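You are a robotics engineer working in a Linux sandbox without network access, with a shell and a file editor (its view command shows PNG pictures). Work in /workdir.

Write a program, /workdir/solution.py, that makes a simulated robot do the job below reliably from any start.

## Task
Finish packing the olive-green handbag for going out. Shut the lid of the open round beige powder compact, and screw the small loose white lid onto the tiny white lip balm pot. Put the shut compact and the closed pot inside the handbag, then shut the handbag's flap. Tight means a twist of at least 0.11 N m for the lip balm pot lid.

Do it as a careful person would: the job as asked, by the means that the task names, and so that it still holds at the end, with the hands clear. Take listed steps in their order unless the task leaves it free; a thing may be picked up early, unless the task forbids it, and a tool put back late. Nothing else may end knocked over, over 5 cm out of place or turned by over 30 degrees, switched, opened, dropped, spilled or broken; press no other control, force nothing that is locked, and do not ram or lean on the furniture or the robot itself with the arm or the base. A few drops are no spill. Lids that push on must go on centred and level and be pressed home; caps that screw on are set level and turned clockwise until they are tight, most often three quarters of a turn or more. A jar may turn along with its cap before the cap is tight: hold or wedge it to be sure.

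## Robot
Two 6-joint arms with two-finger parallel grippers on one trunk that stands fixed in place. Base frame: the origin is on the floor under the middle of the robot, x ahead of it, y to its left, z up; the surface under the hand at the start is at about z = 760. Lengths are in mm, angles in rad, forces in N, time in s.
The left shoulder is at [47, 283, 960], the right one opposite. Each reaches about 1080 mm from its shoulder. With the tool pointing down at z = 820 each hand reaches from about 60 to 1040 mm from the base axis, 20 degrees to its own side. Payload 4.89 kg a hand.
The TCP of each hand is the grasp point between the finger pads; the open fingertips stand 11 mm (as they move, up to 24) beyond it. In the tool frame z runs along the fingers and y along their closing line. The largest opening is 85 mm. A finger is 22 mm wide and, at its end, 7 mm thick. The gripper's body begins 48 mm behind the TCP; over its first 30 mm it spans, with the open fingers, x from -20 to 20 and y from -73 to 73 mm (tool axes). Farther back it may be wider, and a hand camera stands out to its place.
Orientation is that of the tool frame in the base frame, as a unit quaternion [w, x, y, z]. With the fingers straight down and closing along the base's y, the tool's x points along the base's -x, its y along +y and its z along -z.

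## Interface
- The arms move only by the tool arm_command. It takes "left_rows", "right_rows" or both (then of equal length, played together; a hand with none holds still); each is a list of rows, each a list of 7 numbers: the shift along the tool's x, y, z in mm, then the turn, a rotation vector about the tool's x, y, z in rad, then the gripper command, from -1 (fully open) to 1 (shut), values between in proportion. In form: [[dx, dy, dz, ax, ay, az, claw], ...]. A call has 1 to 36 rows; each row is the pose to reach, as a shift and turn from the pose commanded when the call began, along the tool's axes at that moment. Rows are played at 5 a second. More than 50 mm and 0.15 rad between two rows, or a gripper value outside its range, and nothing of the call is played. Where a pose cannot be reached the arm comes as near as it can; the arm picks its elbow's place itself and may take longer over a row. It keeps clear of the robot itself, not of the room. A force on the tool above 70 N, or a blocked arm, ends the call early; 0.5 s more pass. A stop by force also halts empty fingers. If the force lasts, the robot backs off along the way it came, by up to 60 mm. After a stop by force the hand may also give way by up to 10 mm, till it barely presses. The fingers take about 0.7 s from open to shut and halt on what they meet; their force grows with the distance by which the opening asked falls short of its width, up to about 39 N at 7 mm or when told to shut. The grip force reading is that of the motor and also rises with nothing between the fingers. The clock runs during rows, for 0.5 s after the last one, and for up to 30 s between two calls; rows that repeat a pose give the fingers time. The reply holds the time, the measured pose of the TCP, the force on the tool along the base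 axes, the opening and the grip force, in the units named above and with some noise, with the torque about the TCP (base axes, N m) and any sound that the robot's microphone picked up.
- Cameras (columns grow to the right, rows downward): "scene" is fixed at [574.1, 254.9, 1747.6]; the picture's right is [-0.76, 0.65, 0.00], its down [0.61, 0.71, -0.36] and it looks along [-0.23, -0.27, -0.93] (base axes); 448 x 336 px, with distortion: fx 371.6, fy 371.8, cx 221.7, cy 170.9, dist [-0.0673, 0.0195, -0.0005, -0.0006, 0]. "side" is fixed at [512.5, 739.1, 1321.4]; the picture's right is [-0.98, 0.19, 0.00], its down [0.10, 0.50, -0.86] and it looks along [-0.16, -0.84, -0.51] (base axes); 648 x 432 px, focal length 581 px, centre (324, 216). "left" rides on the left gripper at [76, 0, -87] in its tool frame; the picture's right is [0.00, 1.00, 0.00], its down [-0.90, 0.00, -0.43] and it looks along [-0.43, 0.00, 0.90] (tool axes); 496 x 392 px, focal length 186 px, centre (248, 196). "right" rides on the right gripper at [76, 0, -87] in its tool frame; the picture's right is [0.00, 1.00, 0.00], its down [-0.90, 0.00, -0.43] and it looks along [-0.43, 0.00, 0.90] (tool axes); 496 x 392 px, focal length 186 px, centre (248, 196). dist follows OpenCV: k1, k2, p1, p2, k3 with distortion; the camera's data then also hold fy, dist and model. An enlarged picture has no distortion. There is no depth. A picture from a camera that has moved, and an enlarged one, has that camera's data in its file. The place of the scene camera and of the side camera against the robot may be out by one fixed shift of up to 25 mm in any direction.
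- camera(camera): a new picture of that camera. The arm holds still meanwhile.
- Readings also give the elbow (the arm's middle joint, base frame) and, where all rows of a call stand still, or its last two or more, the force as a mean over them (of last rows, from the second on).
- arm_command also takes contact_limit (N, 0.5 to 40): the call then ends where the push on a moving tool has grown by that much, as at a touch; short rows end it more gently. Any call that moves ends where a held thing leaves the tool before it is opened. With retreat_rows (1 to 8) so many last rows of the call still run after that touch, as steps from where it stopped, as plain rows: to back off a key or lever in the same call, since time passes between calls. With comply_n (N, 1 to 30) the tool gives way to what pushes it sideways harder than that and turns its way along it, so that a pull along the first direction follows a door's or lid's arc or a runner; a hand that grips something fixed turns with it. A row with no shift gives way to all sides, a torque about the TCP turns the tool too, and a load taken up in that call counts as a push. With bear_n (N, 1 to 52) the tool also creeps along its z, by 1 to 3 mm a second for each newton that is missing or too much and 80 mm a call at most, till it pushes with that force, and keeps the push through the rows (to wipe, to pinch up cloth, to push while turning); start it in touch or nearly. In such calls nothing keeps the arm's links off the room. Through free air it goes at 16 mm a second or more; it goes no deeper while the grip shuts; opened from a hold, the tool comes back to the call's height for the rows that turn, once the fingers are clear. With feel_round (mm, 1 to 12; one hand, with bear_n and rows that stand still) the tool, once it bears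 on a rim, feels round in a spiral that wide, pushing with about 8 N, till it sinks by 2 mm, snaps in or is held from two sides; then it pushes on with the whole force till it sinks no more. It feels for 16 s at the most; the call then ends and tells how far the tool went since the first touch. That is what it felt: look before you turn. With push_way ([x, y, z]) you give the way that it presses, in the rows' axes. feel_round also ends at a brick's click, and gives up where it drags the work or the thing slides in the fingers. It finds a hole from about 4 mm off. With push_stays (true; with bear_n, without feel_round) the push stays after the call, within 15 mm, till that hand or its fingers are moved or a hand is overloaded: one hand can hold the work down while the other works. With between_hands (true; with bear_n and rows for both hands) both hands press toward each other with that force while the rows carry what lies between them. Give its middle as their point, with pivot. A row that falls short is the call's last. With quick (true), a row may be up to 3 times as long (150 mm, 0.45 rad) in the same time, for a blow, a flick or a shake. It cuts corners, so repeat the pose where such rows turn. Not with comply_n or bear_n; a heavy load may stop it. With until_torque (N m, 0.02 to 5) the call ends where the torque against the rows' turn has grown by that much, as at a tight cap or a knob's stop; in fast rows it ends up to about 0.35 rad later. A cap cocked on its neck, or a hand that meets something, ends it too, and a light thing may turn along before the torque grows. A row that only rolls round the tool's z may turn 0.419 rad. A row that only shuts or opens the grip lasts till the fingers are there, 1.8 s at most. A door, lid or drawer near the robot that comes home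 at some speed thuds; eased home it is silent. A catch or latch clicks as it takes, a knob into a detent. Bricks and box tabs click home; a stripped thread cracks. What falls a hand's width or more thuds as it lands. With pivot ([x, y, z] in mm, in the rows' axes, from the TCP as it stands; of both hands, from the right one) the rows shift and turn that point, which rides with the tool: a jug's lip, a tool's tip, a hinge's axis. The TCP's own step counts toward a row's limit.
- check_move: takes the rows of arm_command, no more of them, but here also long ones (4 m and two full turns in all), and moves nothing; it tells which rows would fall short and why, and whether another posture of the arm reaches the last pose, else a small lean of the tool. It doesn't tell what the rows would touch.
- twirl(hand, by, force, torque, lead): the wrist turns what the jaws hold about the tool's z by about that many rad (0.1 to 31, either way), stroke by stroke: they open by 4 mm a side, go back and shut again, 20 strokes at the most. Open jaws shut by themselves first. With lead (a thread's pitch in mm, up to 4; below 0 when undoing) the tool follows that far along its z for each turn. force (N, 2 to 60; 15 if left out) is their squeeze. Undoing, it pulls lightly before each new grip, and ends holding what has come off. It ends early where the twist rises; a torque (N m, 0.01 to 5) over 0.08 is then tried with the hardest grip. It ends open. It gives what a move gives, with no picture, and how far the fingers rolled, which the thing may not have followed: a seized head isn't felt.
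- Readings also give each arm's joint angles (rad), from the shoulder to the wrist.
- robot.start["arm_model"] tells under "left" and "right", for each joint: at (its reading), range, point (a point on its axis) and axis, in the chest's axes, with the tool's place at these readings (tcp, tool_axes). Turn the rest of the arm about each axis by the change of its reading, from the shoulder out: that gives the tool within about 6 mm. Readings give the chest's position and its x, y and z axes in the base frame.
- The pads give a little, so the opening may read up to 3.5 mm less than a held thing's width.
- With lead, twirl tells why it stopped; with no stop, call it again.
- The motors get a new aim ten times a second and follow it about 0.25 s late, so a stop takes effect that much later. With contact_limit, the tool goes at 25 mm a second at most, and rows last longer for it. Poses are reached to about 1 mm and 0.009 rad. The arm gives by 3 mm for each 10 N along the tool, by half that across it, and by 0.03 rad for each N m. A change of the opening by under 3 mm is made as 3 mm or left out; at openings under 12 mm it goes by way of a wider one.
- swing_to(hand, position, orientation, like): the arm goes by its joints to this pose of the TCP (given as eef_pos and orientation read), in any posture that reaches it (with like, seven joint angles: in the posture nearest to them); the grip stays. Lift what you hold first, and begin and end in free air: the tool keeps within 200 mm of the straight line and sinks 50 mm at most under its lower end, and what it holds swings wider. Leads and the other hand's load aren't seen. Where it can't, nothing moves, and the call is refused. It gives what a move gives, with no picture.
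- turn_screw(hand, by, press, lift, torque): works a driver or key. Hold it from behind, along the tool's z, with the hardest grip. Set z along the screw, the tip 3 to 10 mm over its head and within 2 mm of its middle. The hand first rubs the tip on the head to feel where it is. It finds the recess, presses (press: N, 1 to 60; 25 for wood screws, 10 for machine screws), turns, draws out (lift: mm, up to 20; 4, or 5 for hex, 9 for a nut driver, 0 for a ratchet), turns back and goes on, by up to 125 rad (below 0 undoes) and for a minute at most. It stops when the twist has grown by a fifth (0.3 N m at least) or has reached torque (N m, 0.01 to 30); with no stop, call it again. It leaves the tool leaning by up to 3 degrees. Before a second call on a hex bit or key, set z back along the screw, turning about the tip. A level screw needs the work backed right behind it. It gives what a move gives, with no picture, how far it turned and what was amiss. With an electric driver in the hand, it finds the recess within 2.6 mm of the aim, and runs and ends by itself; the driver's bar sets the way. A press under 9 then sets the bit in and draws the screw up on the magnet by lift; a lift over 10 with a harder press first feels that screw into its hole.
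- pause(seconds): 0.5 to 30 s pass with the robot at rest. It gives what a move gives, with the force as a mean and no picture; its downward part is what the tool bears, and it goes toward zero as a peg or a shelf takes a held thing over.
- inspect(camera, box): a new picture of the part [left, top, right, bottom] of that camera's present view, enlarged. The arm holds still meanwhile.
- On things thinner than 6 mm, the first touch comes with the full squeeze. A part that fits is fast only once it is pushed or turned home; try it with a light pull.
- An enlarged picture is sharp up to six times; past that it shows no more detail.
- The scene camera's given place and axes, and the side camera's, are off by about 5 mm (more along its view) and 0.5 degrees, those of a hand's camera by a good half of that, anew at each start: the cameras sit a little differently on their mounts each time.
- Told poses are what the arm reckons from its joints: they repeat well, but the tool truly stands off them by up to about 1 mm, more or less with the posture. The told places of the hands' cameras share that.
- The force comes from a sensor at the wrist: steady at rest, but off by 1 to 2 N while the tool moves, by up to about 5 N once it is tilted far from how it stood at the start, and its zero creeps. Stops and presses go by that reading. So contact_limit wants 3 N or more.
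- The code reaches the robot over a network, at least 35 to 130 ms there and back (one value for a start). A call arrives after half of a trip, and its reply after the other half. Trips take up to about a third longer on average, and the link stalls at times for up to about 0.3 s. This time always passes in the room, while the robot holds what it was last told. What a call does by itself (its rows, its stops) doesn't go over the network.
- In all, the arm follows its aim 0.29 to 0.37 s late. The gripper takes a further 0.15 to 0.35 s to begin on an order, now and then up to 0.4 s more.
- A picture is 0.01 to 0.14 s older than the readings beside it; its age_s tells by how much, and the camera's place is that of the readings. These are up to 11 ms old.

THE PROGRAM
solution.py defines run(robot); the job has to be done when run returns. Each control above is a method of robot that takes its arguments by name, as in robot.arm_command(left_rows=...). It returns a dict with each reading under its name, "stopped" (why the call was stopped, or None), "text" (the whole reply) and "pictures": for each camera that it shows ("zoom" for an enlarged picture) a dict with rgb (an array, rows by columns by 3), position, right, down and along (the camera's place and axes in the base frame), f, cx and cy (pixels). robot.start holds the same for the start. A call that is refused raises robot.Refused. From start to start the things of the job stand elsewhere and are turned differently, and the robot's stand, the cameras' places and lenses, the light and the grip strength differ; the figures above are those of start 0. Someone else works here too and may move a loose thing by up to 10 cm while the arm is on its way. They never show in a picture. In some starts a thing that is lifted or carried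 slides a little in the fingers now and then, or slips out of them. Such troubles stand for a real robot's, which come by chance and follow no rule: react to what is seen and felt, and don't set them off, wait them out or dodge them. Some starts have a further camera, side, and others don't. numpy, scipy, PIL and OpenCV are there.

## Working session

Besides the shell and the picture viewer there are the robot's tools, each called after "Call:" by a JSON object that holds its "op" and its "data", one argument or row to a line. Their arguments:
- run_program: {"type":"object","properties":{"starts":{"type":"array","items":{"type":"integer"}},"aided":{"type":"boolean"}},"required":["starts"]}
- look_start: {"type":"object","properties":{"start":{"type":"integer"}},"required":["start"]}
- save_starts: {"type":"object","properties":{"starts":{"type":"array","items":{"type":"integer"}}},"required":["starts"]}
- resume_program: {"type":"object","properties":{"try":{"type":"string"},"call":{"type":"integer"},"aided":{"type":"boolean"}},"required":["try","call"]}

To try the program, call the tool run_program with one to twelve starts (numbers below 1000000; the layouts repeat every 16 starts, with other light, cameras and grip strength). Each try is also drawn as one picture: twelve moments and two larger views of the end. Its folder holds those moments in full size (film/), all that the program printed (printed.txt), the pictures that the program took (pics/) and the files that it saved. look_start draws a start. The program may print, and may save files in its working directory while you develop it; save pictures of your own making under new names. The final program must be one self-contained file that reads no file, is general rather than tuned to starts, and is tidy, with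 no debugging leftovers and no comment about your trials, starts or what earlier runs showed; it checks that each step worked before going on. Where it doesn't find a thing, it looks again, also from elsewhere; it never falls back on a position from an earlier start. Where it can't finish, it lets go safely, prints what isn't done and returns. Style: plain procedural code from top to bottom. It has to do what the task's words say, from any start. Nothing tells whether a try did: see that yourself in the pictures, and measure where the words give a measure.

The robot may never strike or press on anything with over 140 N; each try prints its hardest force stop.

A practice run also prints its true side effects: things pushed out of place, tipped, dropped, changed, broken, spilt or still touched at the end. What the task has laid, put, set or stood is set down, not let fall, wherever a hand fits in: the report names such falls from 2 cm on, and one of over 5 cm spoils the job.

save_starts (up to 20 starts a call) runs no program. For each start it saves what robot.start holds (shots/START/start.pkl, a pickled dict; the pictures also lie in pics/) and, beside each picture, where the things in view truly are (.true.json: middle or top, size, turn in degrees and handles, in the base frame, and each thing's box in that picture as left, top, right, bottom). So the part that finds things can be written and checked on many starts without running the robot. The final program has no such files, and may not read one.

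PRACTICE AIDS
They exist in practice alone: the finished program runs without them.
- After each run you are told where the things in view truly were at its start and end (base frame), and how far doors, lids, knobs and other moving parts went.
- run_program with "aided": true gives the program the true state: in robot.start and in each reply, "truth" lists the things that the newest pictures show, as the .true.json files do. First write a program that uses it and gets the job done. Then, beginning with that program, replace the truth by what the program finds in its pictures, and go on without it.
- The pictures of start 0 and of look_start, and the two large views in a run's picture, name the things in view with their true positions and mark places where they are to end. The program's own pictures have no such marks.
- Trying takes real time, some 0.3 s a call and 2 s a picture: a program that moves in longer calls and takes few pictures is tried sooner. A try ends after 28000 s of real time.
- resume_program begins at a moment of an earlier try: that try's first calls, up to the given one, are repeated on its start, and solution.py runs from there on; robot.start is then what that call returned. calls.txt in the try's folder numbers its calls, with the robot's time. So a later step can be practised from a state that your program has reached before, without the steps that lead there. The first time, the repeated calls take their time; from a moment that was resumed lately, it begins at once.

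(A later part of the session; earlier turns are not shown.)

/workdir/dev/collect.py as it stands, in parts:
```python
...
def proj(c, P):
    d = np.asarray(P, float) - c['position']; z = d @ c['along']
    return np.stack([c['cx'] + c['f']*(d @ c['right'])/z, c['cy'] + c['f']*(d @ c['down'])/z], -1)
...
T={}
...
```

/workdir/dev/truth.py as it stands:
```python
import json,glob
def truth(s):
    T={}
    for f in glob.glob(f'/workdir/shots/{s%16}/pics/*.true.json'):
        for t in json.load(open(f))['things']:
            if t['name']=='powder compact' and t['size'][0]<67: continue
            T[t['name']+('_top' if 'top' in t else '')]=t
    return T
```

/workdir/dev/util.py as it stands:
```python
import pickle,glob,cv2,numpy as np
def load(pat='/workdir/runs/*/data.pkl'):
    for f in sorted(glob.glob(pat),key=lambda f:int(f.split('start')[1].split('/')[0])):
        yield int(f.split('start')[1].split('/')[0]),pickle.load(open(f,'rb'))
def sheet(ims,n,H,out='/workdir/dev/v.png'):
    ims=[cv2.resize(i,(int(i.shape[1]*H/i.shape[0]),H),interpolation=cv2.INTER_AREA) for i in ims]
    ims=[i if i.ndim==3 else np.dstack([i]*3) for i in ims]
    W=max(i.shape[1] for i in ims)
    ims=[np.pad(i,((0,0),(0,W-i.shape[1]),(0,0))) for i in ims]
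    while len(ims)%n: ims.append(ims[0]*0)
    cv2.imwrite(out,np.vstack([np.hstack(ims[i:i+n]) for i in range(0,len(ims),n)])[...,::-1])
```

View /workdir/dev/v.png

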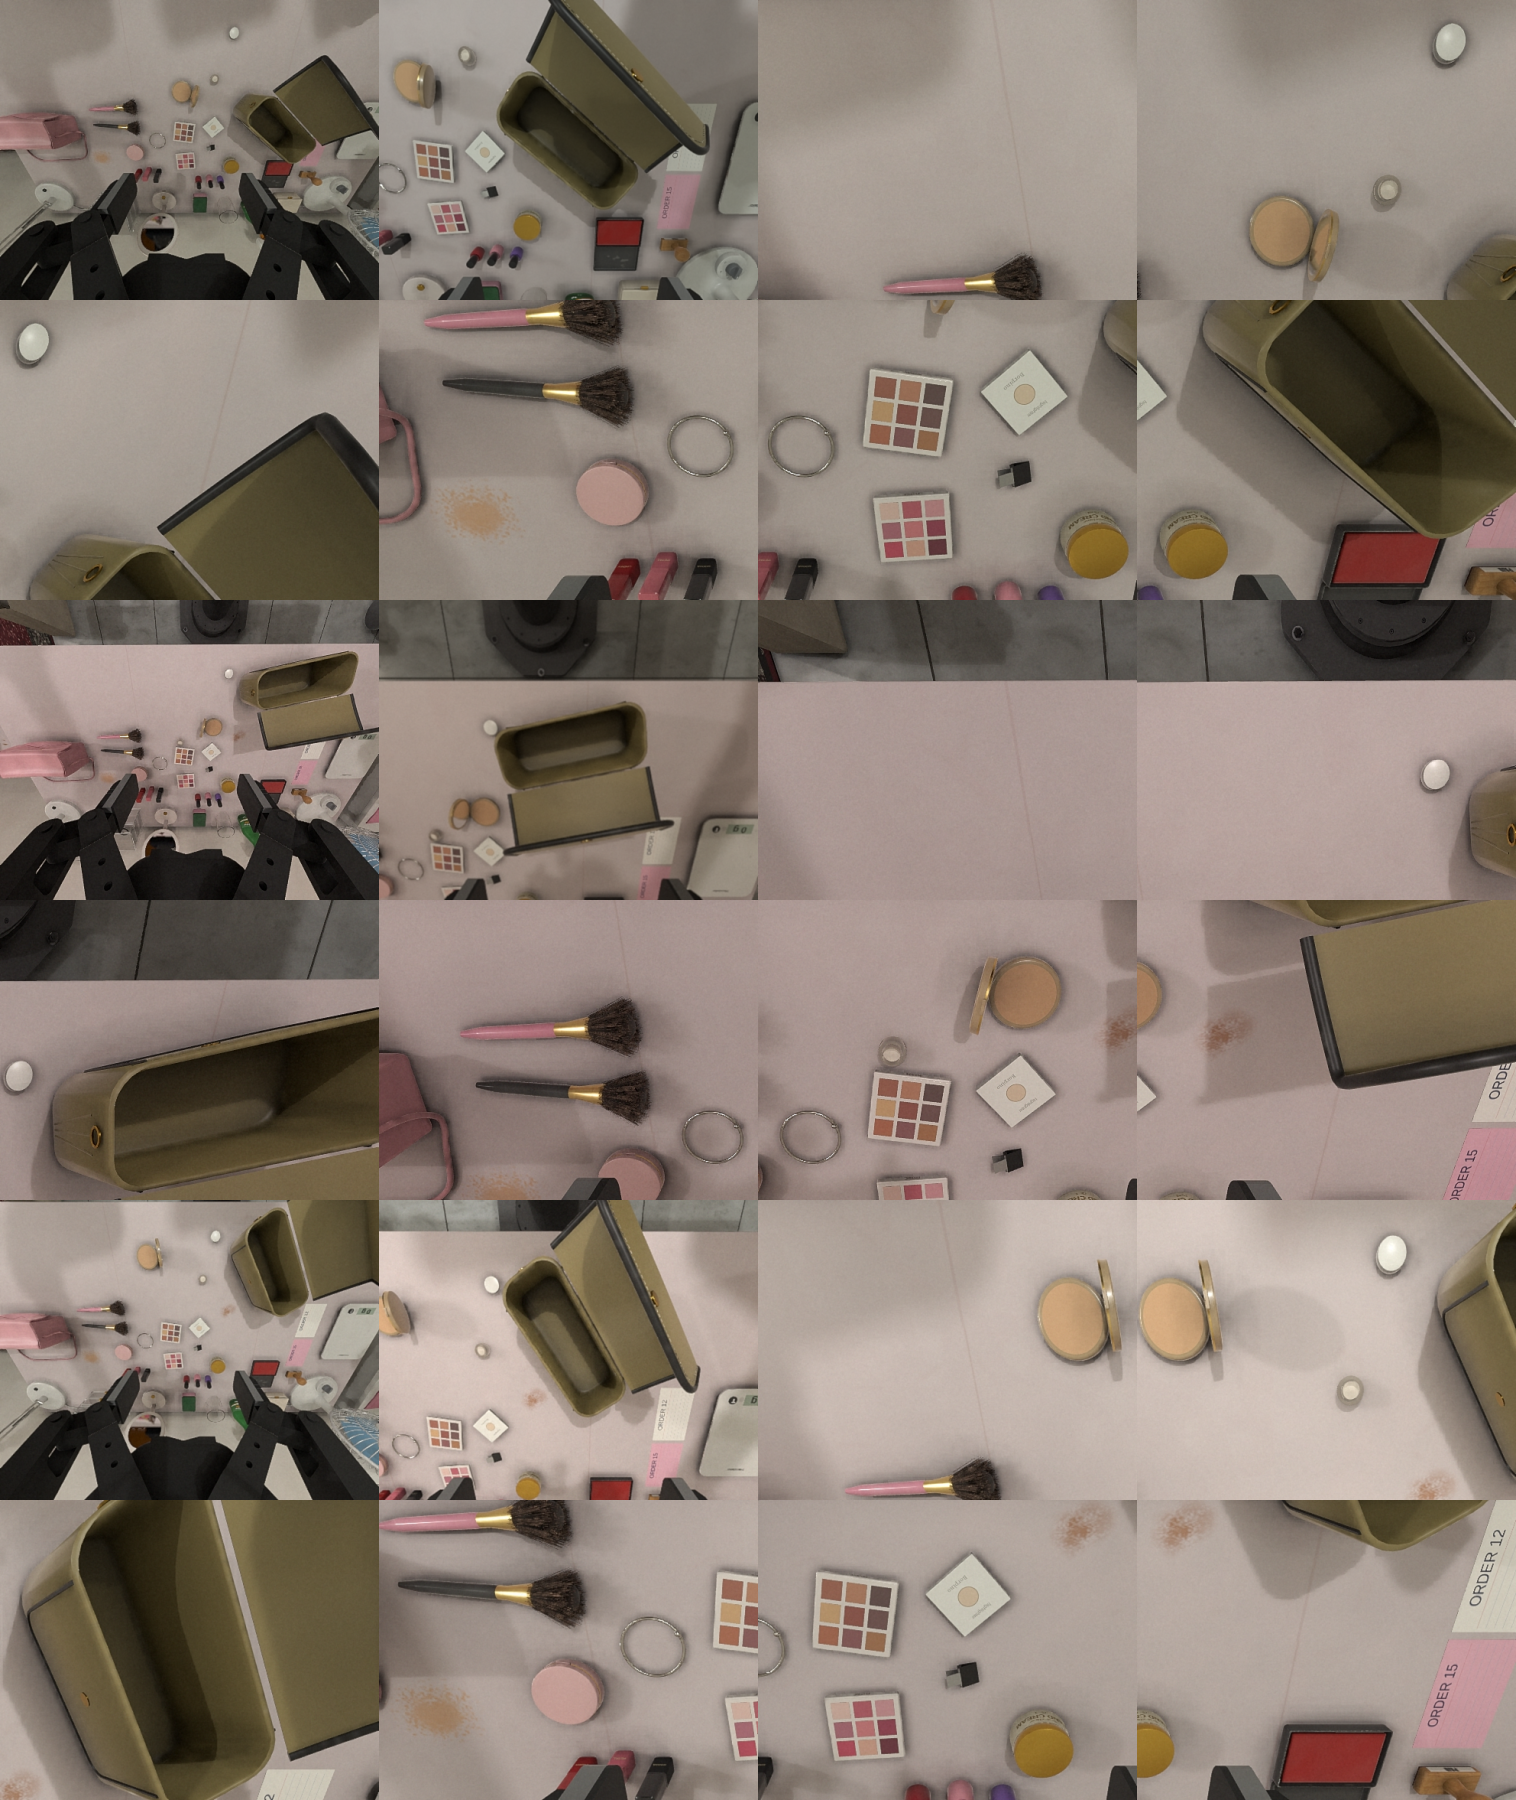

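View /workdir/dev/v2.png

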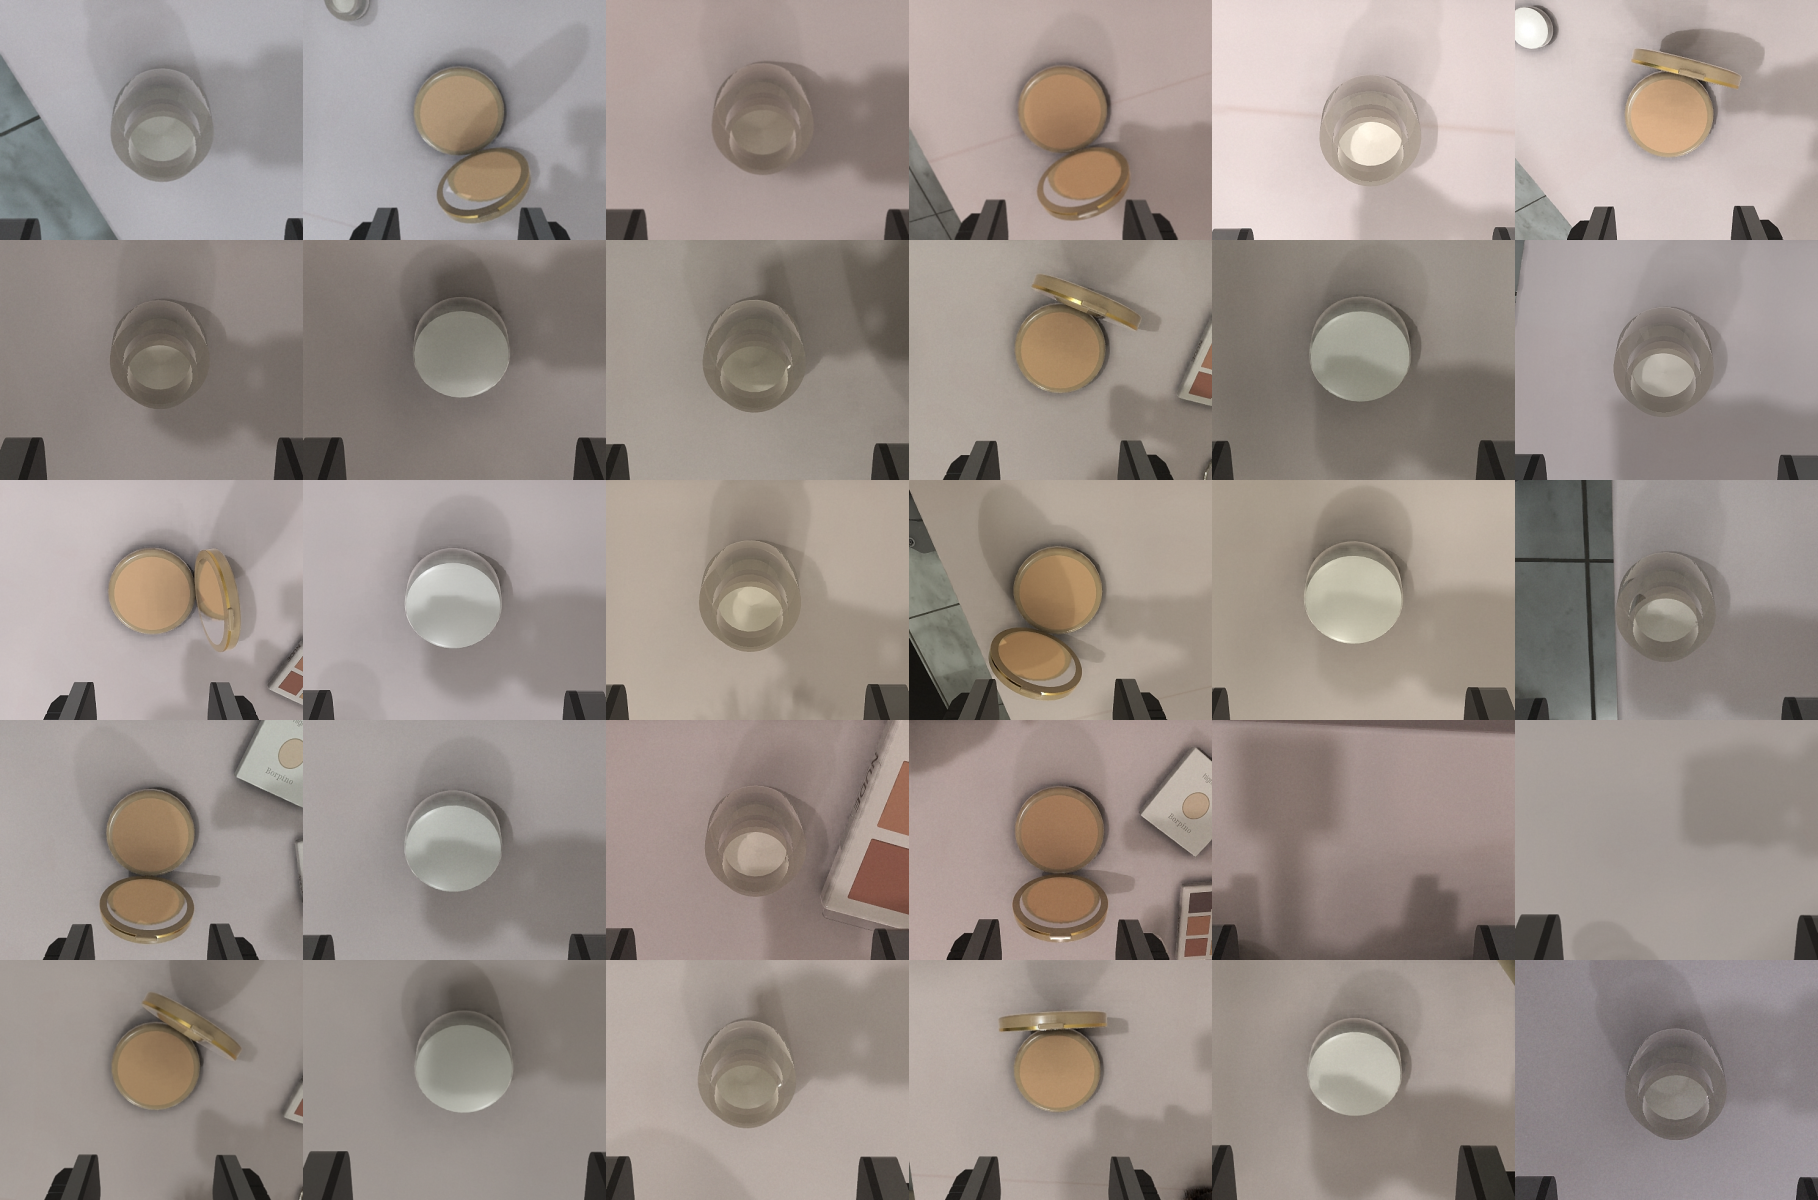

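```bash
cd /workdir/dev; cat > vis.py <<'E'
import cv2, numpy as np
from scipy.spatial.transform import Rotation as Rot
from scipy.ndimage import map_coordinates
RNG=np.random.default_rng(0)
def view(p):
    return dict(rgb=p['rgb'],at=np.array(p['position'],float),axes=np.array([p['right'],p['down'],p['along']],float).T,f=p['f'],c=np.array([p['cx'],p['cy']])-0.5)
def project(v,P):
    d=(P-v['at'])@v['axes']
    return v['c']+v['f']*d[...,:2]/np.maximum(d[...,2:],1)
def lookup(img,uv):
    sh=uv.shape[:-1]; uv=uv.reshape(-1,sh[-1],2).astype(np.float32)
    return cv2.remap(img,uv,None,cv2.INTER_LINEAR).reshape(*sh,-1)
def edges(v,blur):
    if 'edges' not in v:
        img=cv2.GaussianBlur(np.log(v['rgb'].astype(np.float32)+12),(0,0),1.1)
        gy,gx=np.gradient(img,axis=(0,1))
        a,b=(gx*gx-gy*gy).sum(2),2*(gx*gy).sum(2)
        m=np.hypot(a,b)
        v['edges']={0:np.dstack([a,b])/(0.5*m+1.5*cv2.GaussianBlur(m,(0,0),3)+6*np.median(m)+1e-5)[...,None]}
    if blur not in v['edges']: v['edges'][blur]=cv2.GaussianBlur(v['edges'][0],(0,0),blur)
    return v['edges'][blur]
def match(v,segs,blur=0):
    uv=project(v,segs); d=uv[...,1,:]-uv[...,0,:]
    e=lookup(edges(v,blur),uv.mean(-2))
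    return (e[...,0]*(d[...,1]**2-d[...,0]**2)-2*e[...,1]*d[...,0]*d[...,1])/((d*d).sum(-1)+1e-9)
def fit(score,guess,spread,blurs=(8,4,2,1,0),n=240,reps=3):
    mean,cov=np.array(guess,float),np.diag(np.square(spread))
    for blur in blurs:
        for _ in range(reps):
            q=RNG.multivariate_normal(mean,cov,n); q[0]=mean
            best=q[np.argsort(-score(q,blur))[:n//10]]
            cov=0.25*cov+0.75*(best-mean).T@(best-mean)/len(best); mean=best.mean(0)
    return mean,float(score(mean[None],0)[0])
def dashes(P): return np.stack([P[:-1],P[1:]],1)
def line(a,b,n): return dashes(np.linspace(a,b,n+1))
def draw(v,segs,k=2,col=(0,255,0),im=None):
    if im is None: im=cv2.resize(v['rgb'],None,fx=k,fy=k,interpolation=cv2.INTER_CUBIC)
    for p in ((project(v,segs).mean(-2)+.5)*k-.5).reshape(-1,2): cv2.circle(im,tuple(int(round(x)) for x in np.clip(p,-1e4,1e4)),1,col,-1)
    return im
E
cat > cal.py <<'E'
from vis import *
from util import *
import time
def pad(g):
    y0,y1,y2,zb,zt,zc=g
    return np.vstack([line((11,y2,zb+1),(11,y2,4),14),line((11,y1,zb+1),(11,y1,4),14),line((11,y1+.5,zb),(11,y2-.5,zb),8),
        line((-11,y0,-18),(-11,y0,3),12),line((8.5,y1+.5,zc),(8.5,y2-1.5,zc),10),line((6,y0,zt),(-5,y0,zt),8)])
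def toolview(p):
    v=view(p); P,R=p['pose']; v['at']=R.T@(v['at']-P); v['axes']=R.T@v['axes']; return v
def moved(segs,q,at):
    R=Rot.from_rotvec(q[:,3:]).as_matrix()
    return at+np.einsum('nji,nmej->nmei',R,segs[None]-at-q[:,None,None,:3])
SP=np.array([2,2,2,.005,.005,.005])
def calib(vs,g,q0=None,**kw):
    S=[pad(g)*[1,-1,1],pad(g)]
    sc=lambda q,b: sum(match(v,moved(s,q,v['at']),b).mean(1) for v,s in zip(vs,S))/2*(1-0.002*((q/SP)**2).sum(1))
    return fit(sc,np.zeros(6),SP,blurs=(16,8,4,2,1,0),reps=4)
if __name__=='__main__':
    g=[42.6,43.9,50,-26.5,11,10.3]; ims=[]
    for s,D in load():
        for h in('right','left'):
            vs=[toolview(p) for p in D['fingers_'+h]]; t=time.time()
            q,sc=calib(vs,g); print(s,h,q[:3].round(2),np.degrees(q[3:]).round(2),round(sc,2),D['fingers_'+h][0]['opening'],vs[0]['at'].round(2),round(time.time()-t,2))
            if s==16: ims+=[draw(v,moved(x,q[None],v['at'])) for v,x in zip(vs,[pad(g)*[1,-1,1],pad(g)])]
        if s>18: break
    sheet(ims,2,700)
E
python3 cal.py
```

```text
16 right [ 0.41 -1.8   6.16] [ 0.13 -0.37  0.08] 0.6 85.1 [ 75.72   0.4  -87.75] 0.33
16 left [3.04 0.05 0.85] [-0.06 -0.31  0.04] 0.64 85.1 [ 76.   -0.2 -86.4] 0.32
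17 right [ 0.29 -2.16  2.91] [ 0.06 -0.32 -0.03] 0.62 85.1 [ 76.2   0.7 -87.9] 0.37
17 left [-2.39  1.72  1.86] [ 0.16 -0.53 -0.  ] 0.61 85.1 [ 76.3    0.25 -86.1 ] 0.35
18 right [ 2.33 -0.53  4.  ] [ 0.1  -0.39  0.45] 0.57 85.2 [ 76.9   -0.87 -88.3 ] 0.34
18 left [-4.75  0.11  1.12] [ 0.03 -0.4  -0.23] 0.59 85.2 [ 7.713e+01 -3.000e-02 -8.595e+01] 0.31
19 right [ 1.58 -1.21 -1.24] [ 0.25 -0.72  0.2 ] 0.58 85.3 [ 75.6   0.5 -88.1] 0.31
19 left [ 3.92  1.19 -5.74] [-0.16 -0.63 -0.4 ] 0.58 85.3 [ 75.8   -0.27 -86.4 ] 0.31
```

View /workdir/dev/v.png

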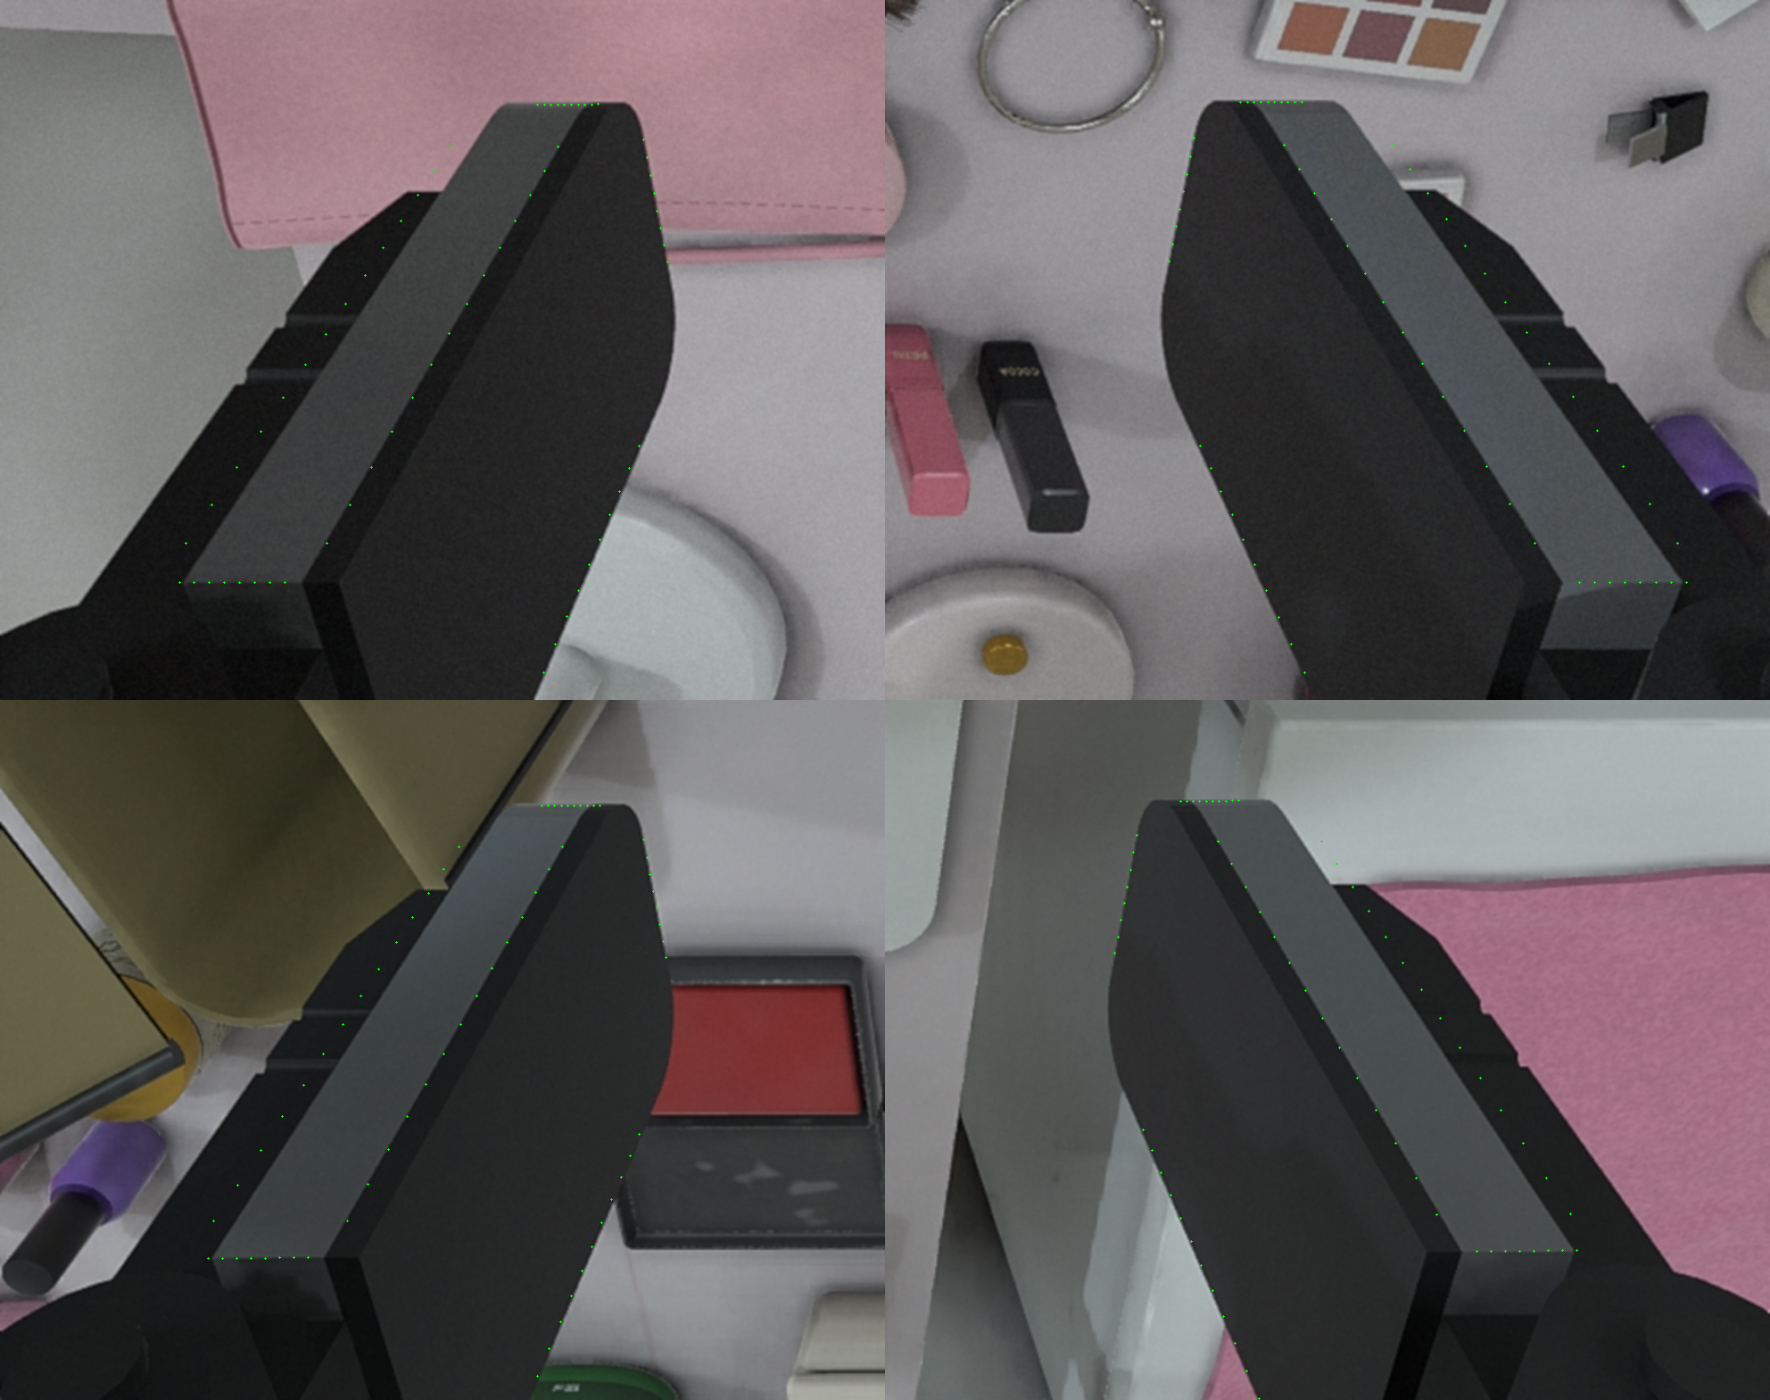

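```bash
cd /workdir/dev; cat > t.py <<'E'
from vis import *
from util import *
A=[]
for s,D in load():
    r=D['start']
    for h in('left','right'):
        q=r[h+'_orientation']; R=Rot.from_quat([*q[1:],q[0]]).as_matrix(); v=view(r['pictures'][h])
        A.append([*(R.T@(v['at']-r[h+'_eef_pos'])),*(R.T@v['axes']).T.ravel()])
    if s==16: print(q,r[h+'_eef_pos'],{k:v for k,v in r['pictures'][h].items() if k!='rgb'}, r.keys())
    for p in D['near_pot'][:1]+[D['full']]:
        v=view(p);P,R=p['pose'];print((R.T@(v['at']-P)).round(2),(R.T@v['axes']).T.ravel().round(4))
print(np.mean(A,0).round(4),np.std(A,0).round(4))
E
python3 t.py
```

```text
[0.001, 0.0, 1.0, 0.0] [525.1, -194.9, 1191.3] {'position': array([ 449.3, -194.6, 1279.5]), 'right': array([ 2.5e-03,  1.0e+00, -5.0e-04]), 'down': array([ 0.9015, -0.0021,  0.4327]), 'along': array([ 0.4327, -0.0015, -0.9015]), 'f': 185.7, 'cx': 248.0, 'cy': 196.0, 'age_s': 0.05} dict_keys(['stopped', 'text', 'clock', 'left_eef_pos', 'left_orientation', 'left_contact_force', 'left_moment', 'left_opening', 'left_finger_force', 'left_joint angles', 'left_elbow', 'right_eef_pos', 'right_orientation', 'right_contact_force', 'right_moment', 'right_opening', 'right_finger_force', 'right_joint angles', 'right_elbow', 'chest position', 'chest axes', 'truth', 'pictures', 'arm_model'])
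[ 76.84   0.28 -87.82] [-1.100e-03  9.999e-01 -2.000e-04 -9.021e-01 -1.100e-03 -4.315e-01
 -4.315e-01 -3.000e-04  9.021e-01]
[ 75.52   0.1  -87.75] [-2.200e-03  1.000e+00  1.000e-04 -9.024e-01 -2.000e-03 -4.308e-01
 -4.308e-01 -1.000e-03  9.024e-01]
[ 7.698e+01 -3.000e-02 -8.811e+01] [-6.000e-04  1.000e+00 -2.200e-03 -9.032e-01 -1.600e-03 -4.291e-01
 -4.292e-01  1.800e-03  9.032e-01]
[ 76.5   0.7 -88.1] [ 2.000e-04  1.000e+00 -1.200e-03 -9.017e-01 -4.000e-04 -4.325e-01
 -4.325e-01  1.100e-03  9.017e-01]
[ 75.94  -0.63 -87.99] [-0.000e+00  1.000e+00 -2.200e-03 -9.027e-01 -9.000e-04 -4.301e-01
 -4.302e-01  2.000e-03  9.027e-01]
[ 77.1   -0.65 -88.1 ] [-2.000e-04  1.000e+00 -1.400e-03 -9.024e-01 -8.000e-04 -4.310e-01
 -4.310e-01  1.100e-03  9.024e-01]
[ 77.29   0.42 -88.29] [ 7.0000e-04  1.0001e+00  1.9000e-03 -9.0250e-01  1.5000e-03 -4.3060e-01
 -4.3050e-01 -1.4000e-03  9.0260e-01]
[ 76.    0.4 -88.1] [ 7.000e-04  1.000e+00  3.000e-04 -9.025e-01  7.000e-04 -4.307e-01
 -4.307e-01  1.000e-04  9.025e-01]
[ 77.22  -0.53 -88.19] [ 6.000e-04  9.999e-01 -3.000e-04 -9.032e-01  4.000e-04 -4.293e-01
 -4.293e-01  6.000e-04  9.032e-01]
[ 76.4    0.95 -88.4 ] [-3.000e-04  1.000e+00  3.000e-04 -9.024e-01 -1.000e-04 -4.309e-01
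 -4.309e-01 -5.000e-04  9.024e-01]
[ 75.73  -0.8  -88.23] [ 1.1000e-03  1.0001e+00 -5.0000e-04 -9.0250e-01  7.0000e-04 -4.3070e-01
 -4.3070e-01  9.0000e-04  9.0240e-01]
[ 76.6  -0.7 -88. ] [ 6.000e-04  1.000e+00  6.000e-04 -9.030e-01  8.000e-04 -4.296e-01
 -4.296e-01 -2.000e-04  9.030e-01]
[ 76.98  -0.92 -88.4 ] [ 3.000e-04  1.000e+00 -3.000e-04 -9.023e-01  2.000e-04 -4.312e-01
 -4.311e-01  3.000e-04  9.022e-01]
[ 76.9   0.5 -88.4] [ 4.000e-04  1.000e+00 -1.000e-04 -9.026e-01  3.000e-04 -4.307e-01
 -4.307e-01  3.000e-04  9.026e-01]
[ 76.5    0.79 -87.9 ] [-2.000e-04  1.000e+00 -3.000e-04 -9.026e-01 -3.000e-04 -4.304e-01
 -4.305e-01  2.000e-04  9.026e-01]
[ 75.3   0.  -88. ] [ 7.000e-04  1.000e+00 -9.000e-04 -9.025e-01  2.000e-04 -4.308e-01
 -4.308e-01  1.100e-03  9.025e-01]
[ 77.33   0.19 -88.43] [-5.000e-04  1.000e+00  5.000e-04 -9.028e-01 -2.000e-04 -4.301e-01
 -4.302e-01 -6.000e-04  9.028e-01]
[ 76.31   1.   -88.6 ] [-8.000e-04  1.000e+00  8.000e-04 -9.030e-01 -5.000e-04 -4.296e-01
 -4.296e-01 -1.000e-03  9.030e-01]
[ 77.21   0.12 -87.9 ] [-1.000e-04  9.999e-01  1.100e-03 -9.026e-01  3.000e-04 -4.303e-01
 -4.303e-01 -1.000e-03  9.026e-01]
[ 75.85   0.45 -88.  ] [-0.0016  1.     -0.0022 -0.9026 -0.0023 -0.4304 -0.4304  0.0012  0.9026]
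[ 75.88   0.64 -87.79] [-3.000e-04  1.000e+00 -2.000e-03 -9.025e-01 -1.200e-03 -4.307e-01
 -4.308e-01  1.700e-03  9.024e-01]
[ 76.   -0.8 -87.8] [-3.000e-04  1.000e+00 -1.000e-04 -9.022e-01 -3.000e-04 -4.312e-01
 -4.312e-01  0.000e+00  9.022e-01]
[ 76.62   0.75 -88.39] [ 1.100e-03  1.000e+00 -1.000e-03 -9.019e-01  6.000e-04 -4.317e-01
 -4.318e-01  1.400e-03  9.020e-01]
[ 75.4  -0.6 -88.5] [ 4.000e-04  1.000e+00  1.000e-04 -9.029e-01  4.000e-04 -4.297e-01
 -4.297e-01  0.000e+00  9.029e-01]
[ 76.93   0.59 -87.87] [-1.400e-03  1.000e+00  2.000e-03 -9.026e-01 -5.000e-04 -4.305e-01
 -4.305e-01 -2.400e-03  9.026e-01]
[ 75.3    0.15 -88.1 ] [ 8.000e-04  1.000e+00  2.000e-04 -9.033e-01  8.000e-04 -4.290e-01
 -4.290e-01  2.000e-04  9.033e-01]
[ 77.14   0.5  -88.42] [ 0.001   1.     -0.0022 -0.9036 -0.     -0.4286 -0.4284  0.0024  0.9036]
[ 75.5   0.4 -88.5] [ 9.000e-04  1.000e+00 -1.000e-03 -9.012e-01  3.000e-04 -4.333e-01
 -4.333e-01  1.300e-03  9.012e-01]
[ 77.22   1.05 -88.48] [-3.000e-03  1.000e+00 -8.000e-04 -9.019e-01 -2.900e-03 -4.321e-01
 -4.320e-01 -7.000e-04  9.019e-01]
[ 75.98   0.52 -88.35] [-1.000e-03  1.000e+00  7.000e-04 -9.021e-01 -6.000e-04 -4.316e-01
 -4.316e-01 -1.000e-03  9.020e-01]
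[ 75.52  -0.2  -88.25] [ 1.000e-04  1.000e+00 -1.800e-03 -9.032e-01 -6.000e-04 -4.293e-01
 -4.293e-01  1.600e-03  9.032e-01]
[ 7.60824e+01  8.27000e-02 -8.72129e+01  0.00000e+00  1.00000e+00
 -3.00000e-04 -9.02700e-01 -1.00000e-04 -4.30300e-01 -4.30300e-01
  3.00000e-04  9.02700e-01] [5.2420e-01 5.0550e-01 1.0149e+00 1.0000e-03 0.0000e+00 8.0000e-04
 5.0000e-04 1.0000e-03 1.1000e-03 1.1000e-03 1.0000e-03 5.0000e-04]
```

```bash
cd /workdir/dev; cat > cal.py <<'E'
from vis import *
from util import *
from truth import truth
import time,pickle
from scipy.optimize import least_squares
MOUNT=np.array([76,0,-87.2]); AX=np.array([[0,1,0],[-.9027,0,-.4303],[-.4303,0,.9027]]).T
def pad(g):
    y0,y0t,y1,y1t,y2,y2t,zb,zt,zc,y0u=g
    return np.vstack([line((11,y2,-25),(11,y2t,4),14),line((11,y1,-25),(11,y1t,4),14),line((11,44.5,zb),(11,48.5,zb),6),
        line((-11,y0,-18),(-11,y0t,3),12),line((8.5,43.8,zc),(8.5,47.3,zc),10),line((6,y0u,11),(-5,zt,11),8)])
G=np.array([42.6,42.6,43.9,43.9,49,48,-26.5,42.6,10.3,42.6])
def toolview(p):
    v=view(p); v['at']=MOUNT; v['axes']=AX; return v
def moved(segs,q):
    R=Rot.from_rotvec(q[:,3:]).as_matrix()
    return MOUNT+(segs[None]-MOUNT-q[:,None,None,:3])@R[:,None]
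SP=np.array([2.5,2.5,2.5,.004,.004,.004])
def calib(vs,g):
    S=[pad(g)*[1,-1,1],pad(g)]
    sc=lambda q,b: sum(match(v,moved(s,q),b).mean(1) for v,s in zip(vs,S))/2*(1-0.002*((q/SP)**2).sum(1))
    return fit(sc,np.zeros(6),SP,blurs=(16,8,4,2,1,0),reps=4)
def snap(v,segs,w=4):
    uv=project(v,segs); m=uv.mean(1); d=uv[:,1]-uv[:,0]; n=np.c_[d[:,1],-d[:,0]]/np.linalg.norm(d,axis=1)[:,None]
    t=np.arange(-w,w+.01,.25); e=lookup(edges(v,1),m[:,None]+t[:,None]*n[:,None])
    s=e[...,0]*(n[:,:1]**2-n[:,1:]**2)+2*e[...,1]*n[:,:1]*n[:,1:]
    ww=np.maximum(s-0.6*s.max(1)[:,None],0)+1e-9
    return m+n*((ww*t).sum(1)/ww.sum(1))[:,None],n,s.max(1)>0.3
if __name__=='__main__':
    V=[(s,h,[toolview(p) for p in D['fingers_'+h]]) for s,D in load() for h in('right','left')]
    g=G.copy()
    for it in range(3):
        Q=[];O=[]
        for s,h,vs in V:
            q,sc=calib(vs,g); Q.append(q)
            O.append([snap(v,moved(x,q[None])[0],6 if it==0 else 3) for v,x in zip(vs,[pad(g)*[1,-1,1],pad(g)])])
            if it==2: print(s,h,q[:3].round(2),np.degrees(q[3:]).round(2),round(sc,2))
        def res(x):
            g=x[:10]; q=x[10:].reshape(-1,6); r=[(q/SP).ravel(),(g-G)/1.0]
            for k,sg in enumerate([pad(g)*[1,-1,1],pad(g)]):
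                uv=project(V[0][2][k],moved(sg,q)).mean(2)
                for i,o in enumerate(O):
                    e=((uv[i]-o[k][0])*o[k][1]).sum(1)*o[k][2]/0.4; r.append(e/(1+e*e/4)**.35)
            return np.concatenate(r)
        x=least_squares(res,np.r_[g,np.ravel(Q)],x_scale=np.r_[np.ones(10),np.tile(SP,len(Q))],max_nfev=15).x
        g=x[:10]; q=x[10:].reshape(-1,6); print(g.round(2).tolist(),q.mean(0).round(4),q.std(0).round(4),'diff',(q-Q).std(0).round(4),res(x).std())
    pickle.dump({(s,h):(a,b) for (s,h,_),a,b in zip(V,q,Q)},open('cal.pkl','wb'))
E
python3 cal.py
```

```text
[42.7, 42.7, 44.25, 44.23, 49.31, 49.25, -26.78, 42.83, 10.82, 42.82] [ 4.530e-02 -2.050e-02  2.966e-01  6.000e-04 -2.000e-04  3.000e-04] [2.2507e+00 1.5285e+00 3.3779e+00 3.1000e-03 2.4000e-03 2.9000e-03] diff [0.0742 0.178  0.0818 0.0008 0.001  0.0012] 0.7063895009087368
[42.72, 42.72, 44.28, 44.26, 49.34, 49.3, -26.77, 42.84, 10.85, 42.83] [ 9.260e-02 -3.730e-02  2.717e-01  5.000e-04 -2.000e-04  2.000e-04] [2.2491e+00 1.5374e+00 3.3838e+00 3.1000e-03 2.4000e-03 2.8000e-03] diff [0.0524 0.0744 0.0454 0.0004 0.0007 0.0005] 0.6062595407607951
16 right [ 0.03 -1.45  4.48] [0.18 0.1  0.22] 0.9
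16 left [ 2.88 -0.24  0.42] [-0.07  0.14  0.16] 0.93
17 right [ 0.53 -1.58  1.01] [-0.08 -0.04 -0.1 ] 0.85
17 left [-2.44  2.13  1.74] [ 0.13 -0.05  0.17] 0.96
18 right [ 3.12 -1.47  1.65] [0.08 0.07 0.43] 0.96
18 left [-3.83  0.61  1.36] [ 0.12  0.07 -0.06] 0.99
19 right [ 0.89 -0.88 -3.4 ] [ 0.18 -0.14  0.11] 0.95
19 left [ 3.38  1.09 -6.17] [-0.16 -0.07 -0.38] 0.82
20 right [-2.54  1.28  3.84] [-0.09  0.05  0.09] 0.91
20 left [-0.07 -0.15 -1.08] [ 0.23 -0.2   0.03] 0.92
21 right [ 2.88  2.05 -2.02] [ 0.36 -0.08  0.07] 0.98
21 left [-0.33  0.98 -1.51] [-0.01 -0.15  0.  ] 0.94
22 right [-0.21  1.92  0.09] [-0.29  0.01 -0.03] 0.96
22 left [-4.79 -3.27  5.18] [-0.04 -0.34  0.15] 0.87
23 right [ 2.39  0.62 -0.68] [-0.24  0.09  0.09] 0.98
23 left [2.54 1.09 0.54] [ 0.24  0.19 -0.05] 0.96
24 right [0.2  1.07 0.27] [-0.09  0.25 -0.15] 0.95
24 left [ 1.6  -1.53 -2.35] [ 0.12 -0.19  0.06] 0.92
25 right [-0.99 -1.81 -0.87] [ 0.05 -0.18 -0.15] 0.93
25 left [-4.89  1.45  5.83] [0.03 0.11 0.17] 0.89
26 right [ 2.13  2.89 -6.16] [ 0.05 -0.08 -0.05] 0.92
26 left [-4.16  0.23  4.7 ] [-0.03 -0.01 -0.1 ] 0.92
27 right [ 1.2  -0.91  1.73] [ 0.38  0.14 -0.02] 0.91
27 left [-0.37 -0.03  3.18] [ 0.03  0.03 -0.16] 0.91
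28 right [ 0.01 -3.    2.69] [ 0.01 -0.13 -0.08] 0.95
28 left [ 1.91  1.4  -8.09] [-0.02 -0.11 -0.09] 0.88
29 right [-0.79 -1.81 -1.21] [ 0.27 -0.12 -0.03] 0.91
29 left [ 1.64  0.8  -1.97] [-0.12  0.08  0.01] 0.92
30 right [0.54 0.52 0.86] [-0.07 -0.12  0.12] 0.96
30 left [ 0.85 -0.3  -0.65] [-0.31  0.02  0.15] 0.9
31 right [ 1.03 -2.16 -1.26] [-0.04 -0.01 -0.2 ] 0.92
31 left [-1.11 -1.17  6.78] [-0.11  0.05 -0.14] 0.94
[42.72, 42.72, 44.28, 44.26, 49.34, 49.3, -26.77, 42.84, 10.85, 42.84] [ 9.10e-02 -3.72e-02  2.68e-01  5.00e-04 -2.00e-04  2.00e-04] [2.2494e+00 1.5365e+00 3.3839e+00 3.1000e-03 2.4000e-03 2.8000e-03] diff [0.057  0.0583 0.0467 0.0003 0.0008 0.0004] 0.6070766361145328
```

```bash
cd /workdir/dev; cat > dat.py <<'E'
from vis import *
from util import *
from truth import truth
from cal import MOUNT,AX
import pickle
CAL=pickle.load(open('/workdir/dev/cal.pkl','rb'))
LID={0:(360,10),2:(360,10),7:(360,10),1:(360,-90),3:(310,-40),4:(310,-40),6:(310,-40),11:(310,-40),5:(360,-40),9:(360,-40),12:(360,-40),10:(310,-90),15:(310,-90),8:(410,-40),13:(410,-40),14:(410,10)}
def cview(s,p,mode='tool'):
    v=view(p); q=CAL[s,p['hand']][1]
    if mode=='tool': P,R=p['pose']
    else:
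        R=Rot.from_matrix(v['axes']@AX.T).as_matrix(); P=v['at']-R@MOUNT if mode=='cam' else p['pose'][0]
    v['at']=P+R@(MOUNT+q[:3]); v['axes']=R@Rot.from_rotvec(q[3:]).as_matrix()@AX
    return v
def tru(s,p,name):
    if name=='lid': return np.array(LID[s%16],float)
    for t in p['truth']:
        if t['name']==name and 'top' not in t and not(name=='powder compact' and t['size'][0]<67): return np.array(t['centre'][:2],float)
def ring(r,z,a0=0,a1=2*np.pi,n=40):
    a=np.linspace(a0,a1,n+1); k=1/np.cos((a1-a0)/n/2); return dashes(np.c_[k*r*np.cos(a),k*r*np.sin(a),a*0+z])
E
cat > t.py <<'E'
from dat import *
E={m:[] for m in('tool','cam','mix')}
for s,D in load():
    for p in D['near_lid']+[D[k] for k in ['far_lid'] if k in D]:
        out=[]
        for m in E:
            v=cview(s,p,m); t=tru(s,p,'lid')
            U=ring(1,0)
            sc=lambda q,b: match(v,U*q[:,2,None,None,None]+np.c_[q[:,:2],q[:,0]*0+770.7][:,None,None],b).mean(1)
            q,c=fit(sc,[*t,13.3],[2,2,.3],blurs=(4,2,1,0))
            if c>.5 and p['pose'][0][2]<900: E[m].append([*(q[:2]-t),*(p['pose'][1].T@[*(q[:2]-t),0])[:2],q[2]])
            out+=[(q-[*t,0]).round(2)]
        print(s,int(p['pose'][0][2]),*out,round(c,2))
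for m in E: print(m,np.mean(E[m],0).round(2),np.std(E[m],0).round(2))
E
python3 t.py
```

```text
19 850 [-0.07 -0.41 13.08] [ 0.16 -0.23 13.18] [-0.24 -0.43 13.08] 0.9
19 850 [ 0.22  0.15 13.08] [ 0.83  0.65 13.16] [ 0.19  0.18 13.08] 0.89
19 850 [-0.08  0.14 13.05] [ 0.08  0.99 13.15] [-0.09  0.21 13.06] 0.91
19 1200 [ 0.31  0.36 13.1 ] [ 0.26  0.73 13.12] [ 0.45  0.07 13.1 ] 0.96
20 849 [ 0.14 -0.09 13.08] [-0.12  0.35 13.2 ] [ 0.08 -0.15 13.08] 0.93
20 850 [ 0.22  0.27 13.09] [ 0.15  1.69 13.19] [ 0.25  0.38 13.09] 0.91
20 850 [-0.27  0.27 13.07] [-0.71  1.15 13.18] [-0.23  0.23 13.08] 0.96
20 1200 [-0.57  0.38 13.14] [-0.96  1.52 13.17] [-0.21  0.38 13.14] 0.96
21 849 [-0.06 -0.4  13.09] [-0.52 -1.42 13.18] [-0.16 -0.48 13.1 ] 0.87
21 849 [ 0.15  0.28 13.05] [-0.32 -0.71 13.12] [ 0.08  0.22 13.05] 0.89
21 849 [-0.23  0.17 13.06] [-0.8  -0.74 13.12] [-0.41  0.14 13.07] 0.95
21 1200 [-0.11  0.29 13.12] [-1.41 -0.74 13.14] [-0.64 -0.09 13.12] 0.99
22 849 [-0.14 -0.29 13.09] [-0.66  0.46 13.16] [-0.11 -0.34 13.09] 0.89
22 850 [ 0.42  0.1  13.08] [ 0.05  1.32 13.18] [ 0.52  0.13 13.08] 0.9
22 850 [-0.2   0.68 13.08] [-1.15  1.45 13.18] [-0.2   0.62 13.07] 0.93
22 1199 [ 1.06  0.53 13.06] [ 0.    1.2  13.09] [ 1.17  0.47 13.06] 0.98
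23 850 [ 0.39 -0.34 13.06] [ 1.2   0.07 13.13] [ 0.37 -0.23 13.05] 0.85
23 849 [ 0.54  0.21 13.07] [ 1.4   0.33 13.15] [ 0.54  0.29 13.07] 0.9
23 850 [ 0.05 -0.16 13.05] [ 0.89  0.49 13.14] [ 0.13 -0.16 13.05] 0.94
23 1199 [-0.17  0.03 13.13] [ 0.64  0.82 13.15] [ 0.    0.39 13.13] 0.95
24 850 [-1.37 -0.59 13.25] [-0.86  0.12 13.36] [-1.27 -0.64 13.33] -0.02
24 1199 [-0.5   0.76 13.14] [-1.11  1.59 13.17] [-0.68  0.5  13.14] 0.98
25 850 [ 0.15  0.14 13.08] [ 0.52  1.25 13.13] [ 0.24  0.24 13.07] 0.88
25 849 [ 0.46  0.22 13.09] [ 0.9   1.11 13.14] [ 0.47  0.38 13.09] 0.87
25 850 [ 0.05  0.68 13.04] [ 0.56  1.47 13.14] [ 0.04  0.81 13.05] 0.84
25 1200 [-0.08  0.25 13.17] [ 0.21  2.28 13.21] [ 0.26  1.6  13.18] 0.92
26 850 [-0.09 -0.12 13.11] [ 0.42 -1.03 13.18] [-0.08 -0.27 13.11] 0.93
26 849 [ 0.09  0.44 13.12] [ 0.89 -0.16 13.17] [ 0.08  0.4  13.11] 0.87
26 1200 [ 0.44  0.42 13.11] [ 0.91 -0.24 13.12] [ 1.    0.64 13.1 ] 0.96
27 850 [12.61  2.65 13.08] [16.74 10.68 12.66] [11.07 13.   12.85] 0.08
27 850 [ 0.15 -0.31 13.06] [ 1.03 -0.65 13.14] [ 0.05 -0.28 13.05] 0.8
27 849 [ 1.000e-02 -2.900e-01  1.304e+01] [ 0.7  -0.49 13.17] [-0.14 -0.32 13.05] 0.68
27 1200 [1.600e-01 1.000e-02 1.305e+01] [ 0.16 -0.43 13.09] [-0.1   0.02 13.06] 0.92
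28 849 [ 0.41 -0.25 13.05] [ 0.94 -0.12 13.15] [ 0.22 -0.26 13.04] 0.85
28 849 [ 0.32 -0.2  13.07] [ 0.64  0.43 13.13] [ 0.17 -0.17 13.06] 0.87
28 849 [ 0.1  -0.07 13.05] [ 0.18  0.46 13.14] [-0.11 -0.05 13.06] 0.91
28 1199 [ 0.36  0.47 13.08] [-0.    0.67 13.11] [-0.36  0.38 13.08] 0.96
29 849 [ 0.11 -0.22 13.09] [ 1.33  0.54 13.15] [ 0.23 -0.18 13.09] 0.84
29 849 [ 0.45  0.11 13.1 ] [ 1.85  0.64 13.21] [ 0.75  0.13 13.11] 0.81
29 850 [-0.09  0.33 13.09] [ 1.21  1.33 13.18] [1.000e-02 3.300e-01 1.309e+01] 0.88
29 1199 [ 0.73  0.11 13.15] [ 2.7   1.21 13.19] [ 2.08  0.37 13.15] 0.95
30 849 [-3.71  3.78 12.67] [-2.81  4.27 12.79] [-3.75  3.69 12.68] 0.28
30 850 [-7.57 -2.81 12.4 ] [-2.84  0.4  12.51] [-7.45 -2.83 12.42] 0.35
30 849 [-0.02 -0.29 13.58] [ 0.91  0.43 13.79] [ 0.05 -0.61 13.7 ] 0.28
30 1199 [-1.87 -0.07 13.07] [-0.89  0.54 13.1 ] [-0.99 -0.22 13.07] 0.99
31 1199 [ 0.33 -0.19 13.07] [-0.14  0.77 13.12] [-0.31  0.64 13.09] 0.95
tool [ 0.11  0.04 -0.25  0.02 13.07] [0.22 0.3  0.22 0.2  0.02]
cam [ 0.42  0.38 -0.45  0.   13.16] [0.74 0.82 0.84 0.79 0.02]
mix [ 0.1   0.05 -0.27  0.03 13.08] [0.26 0.32 0.26 0.21 0.02]
```

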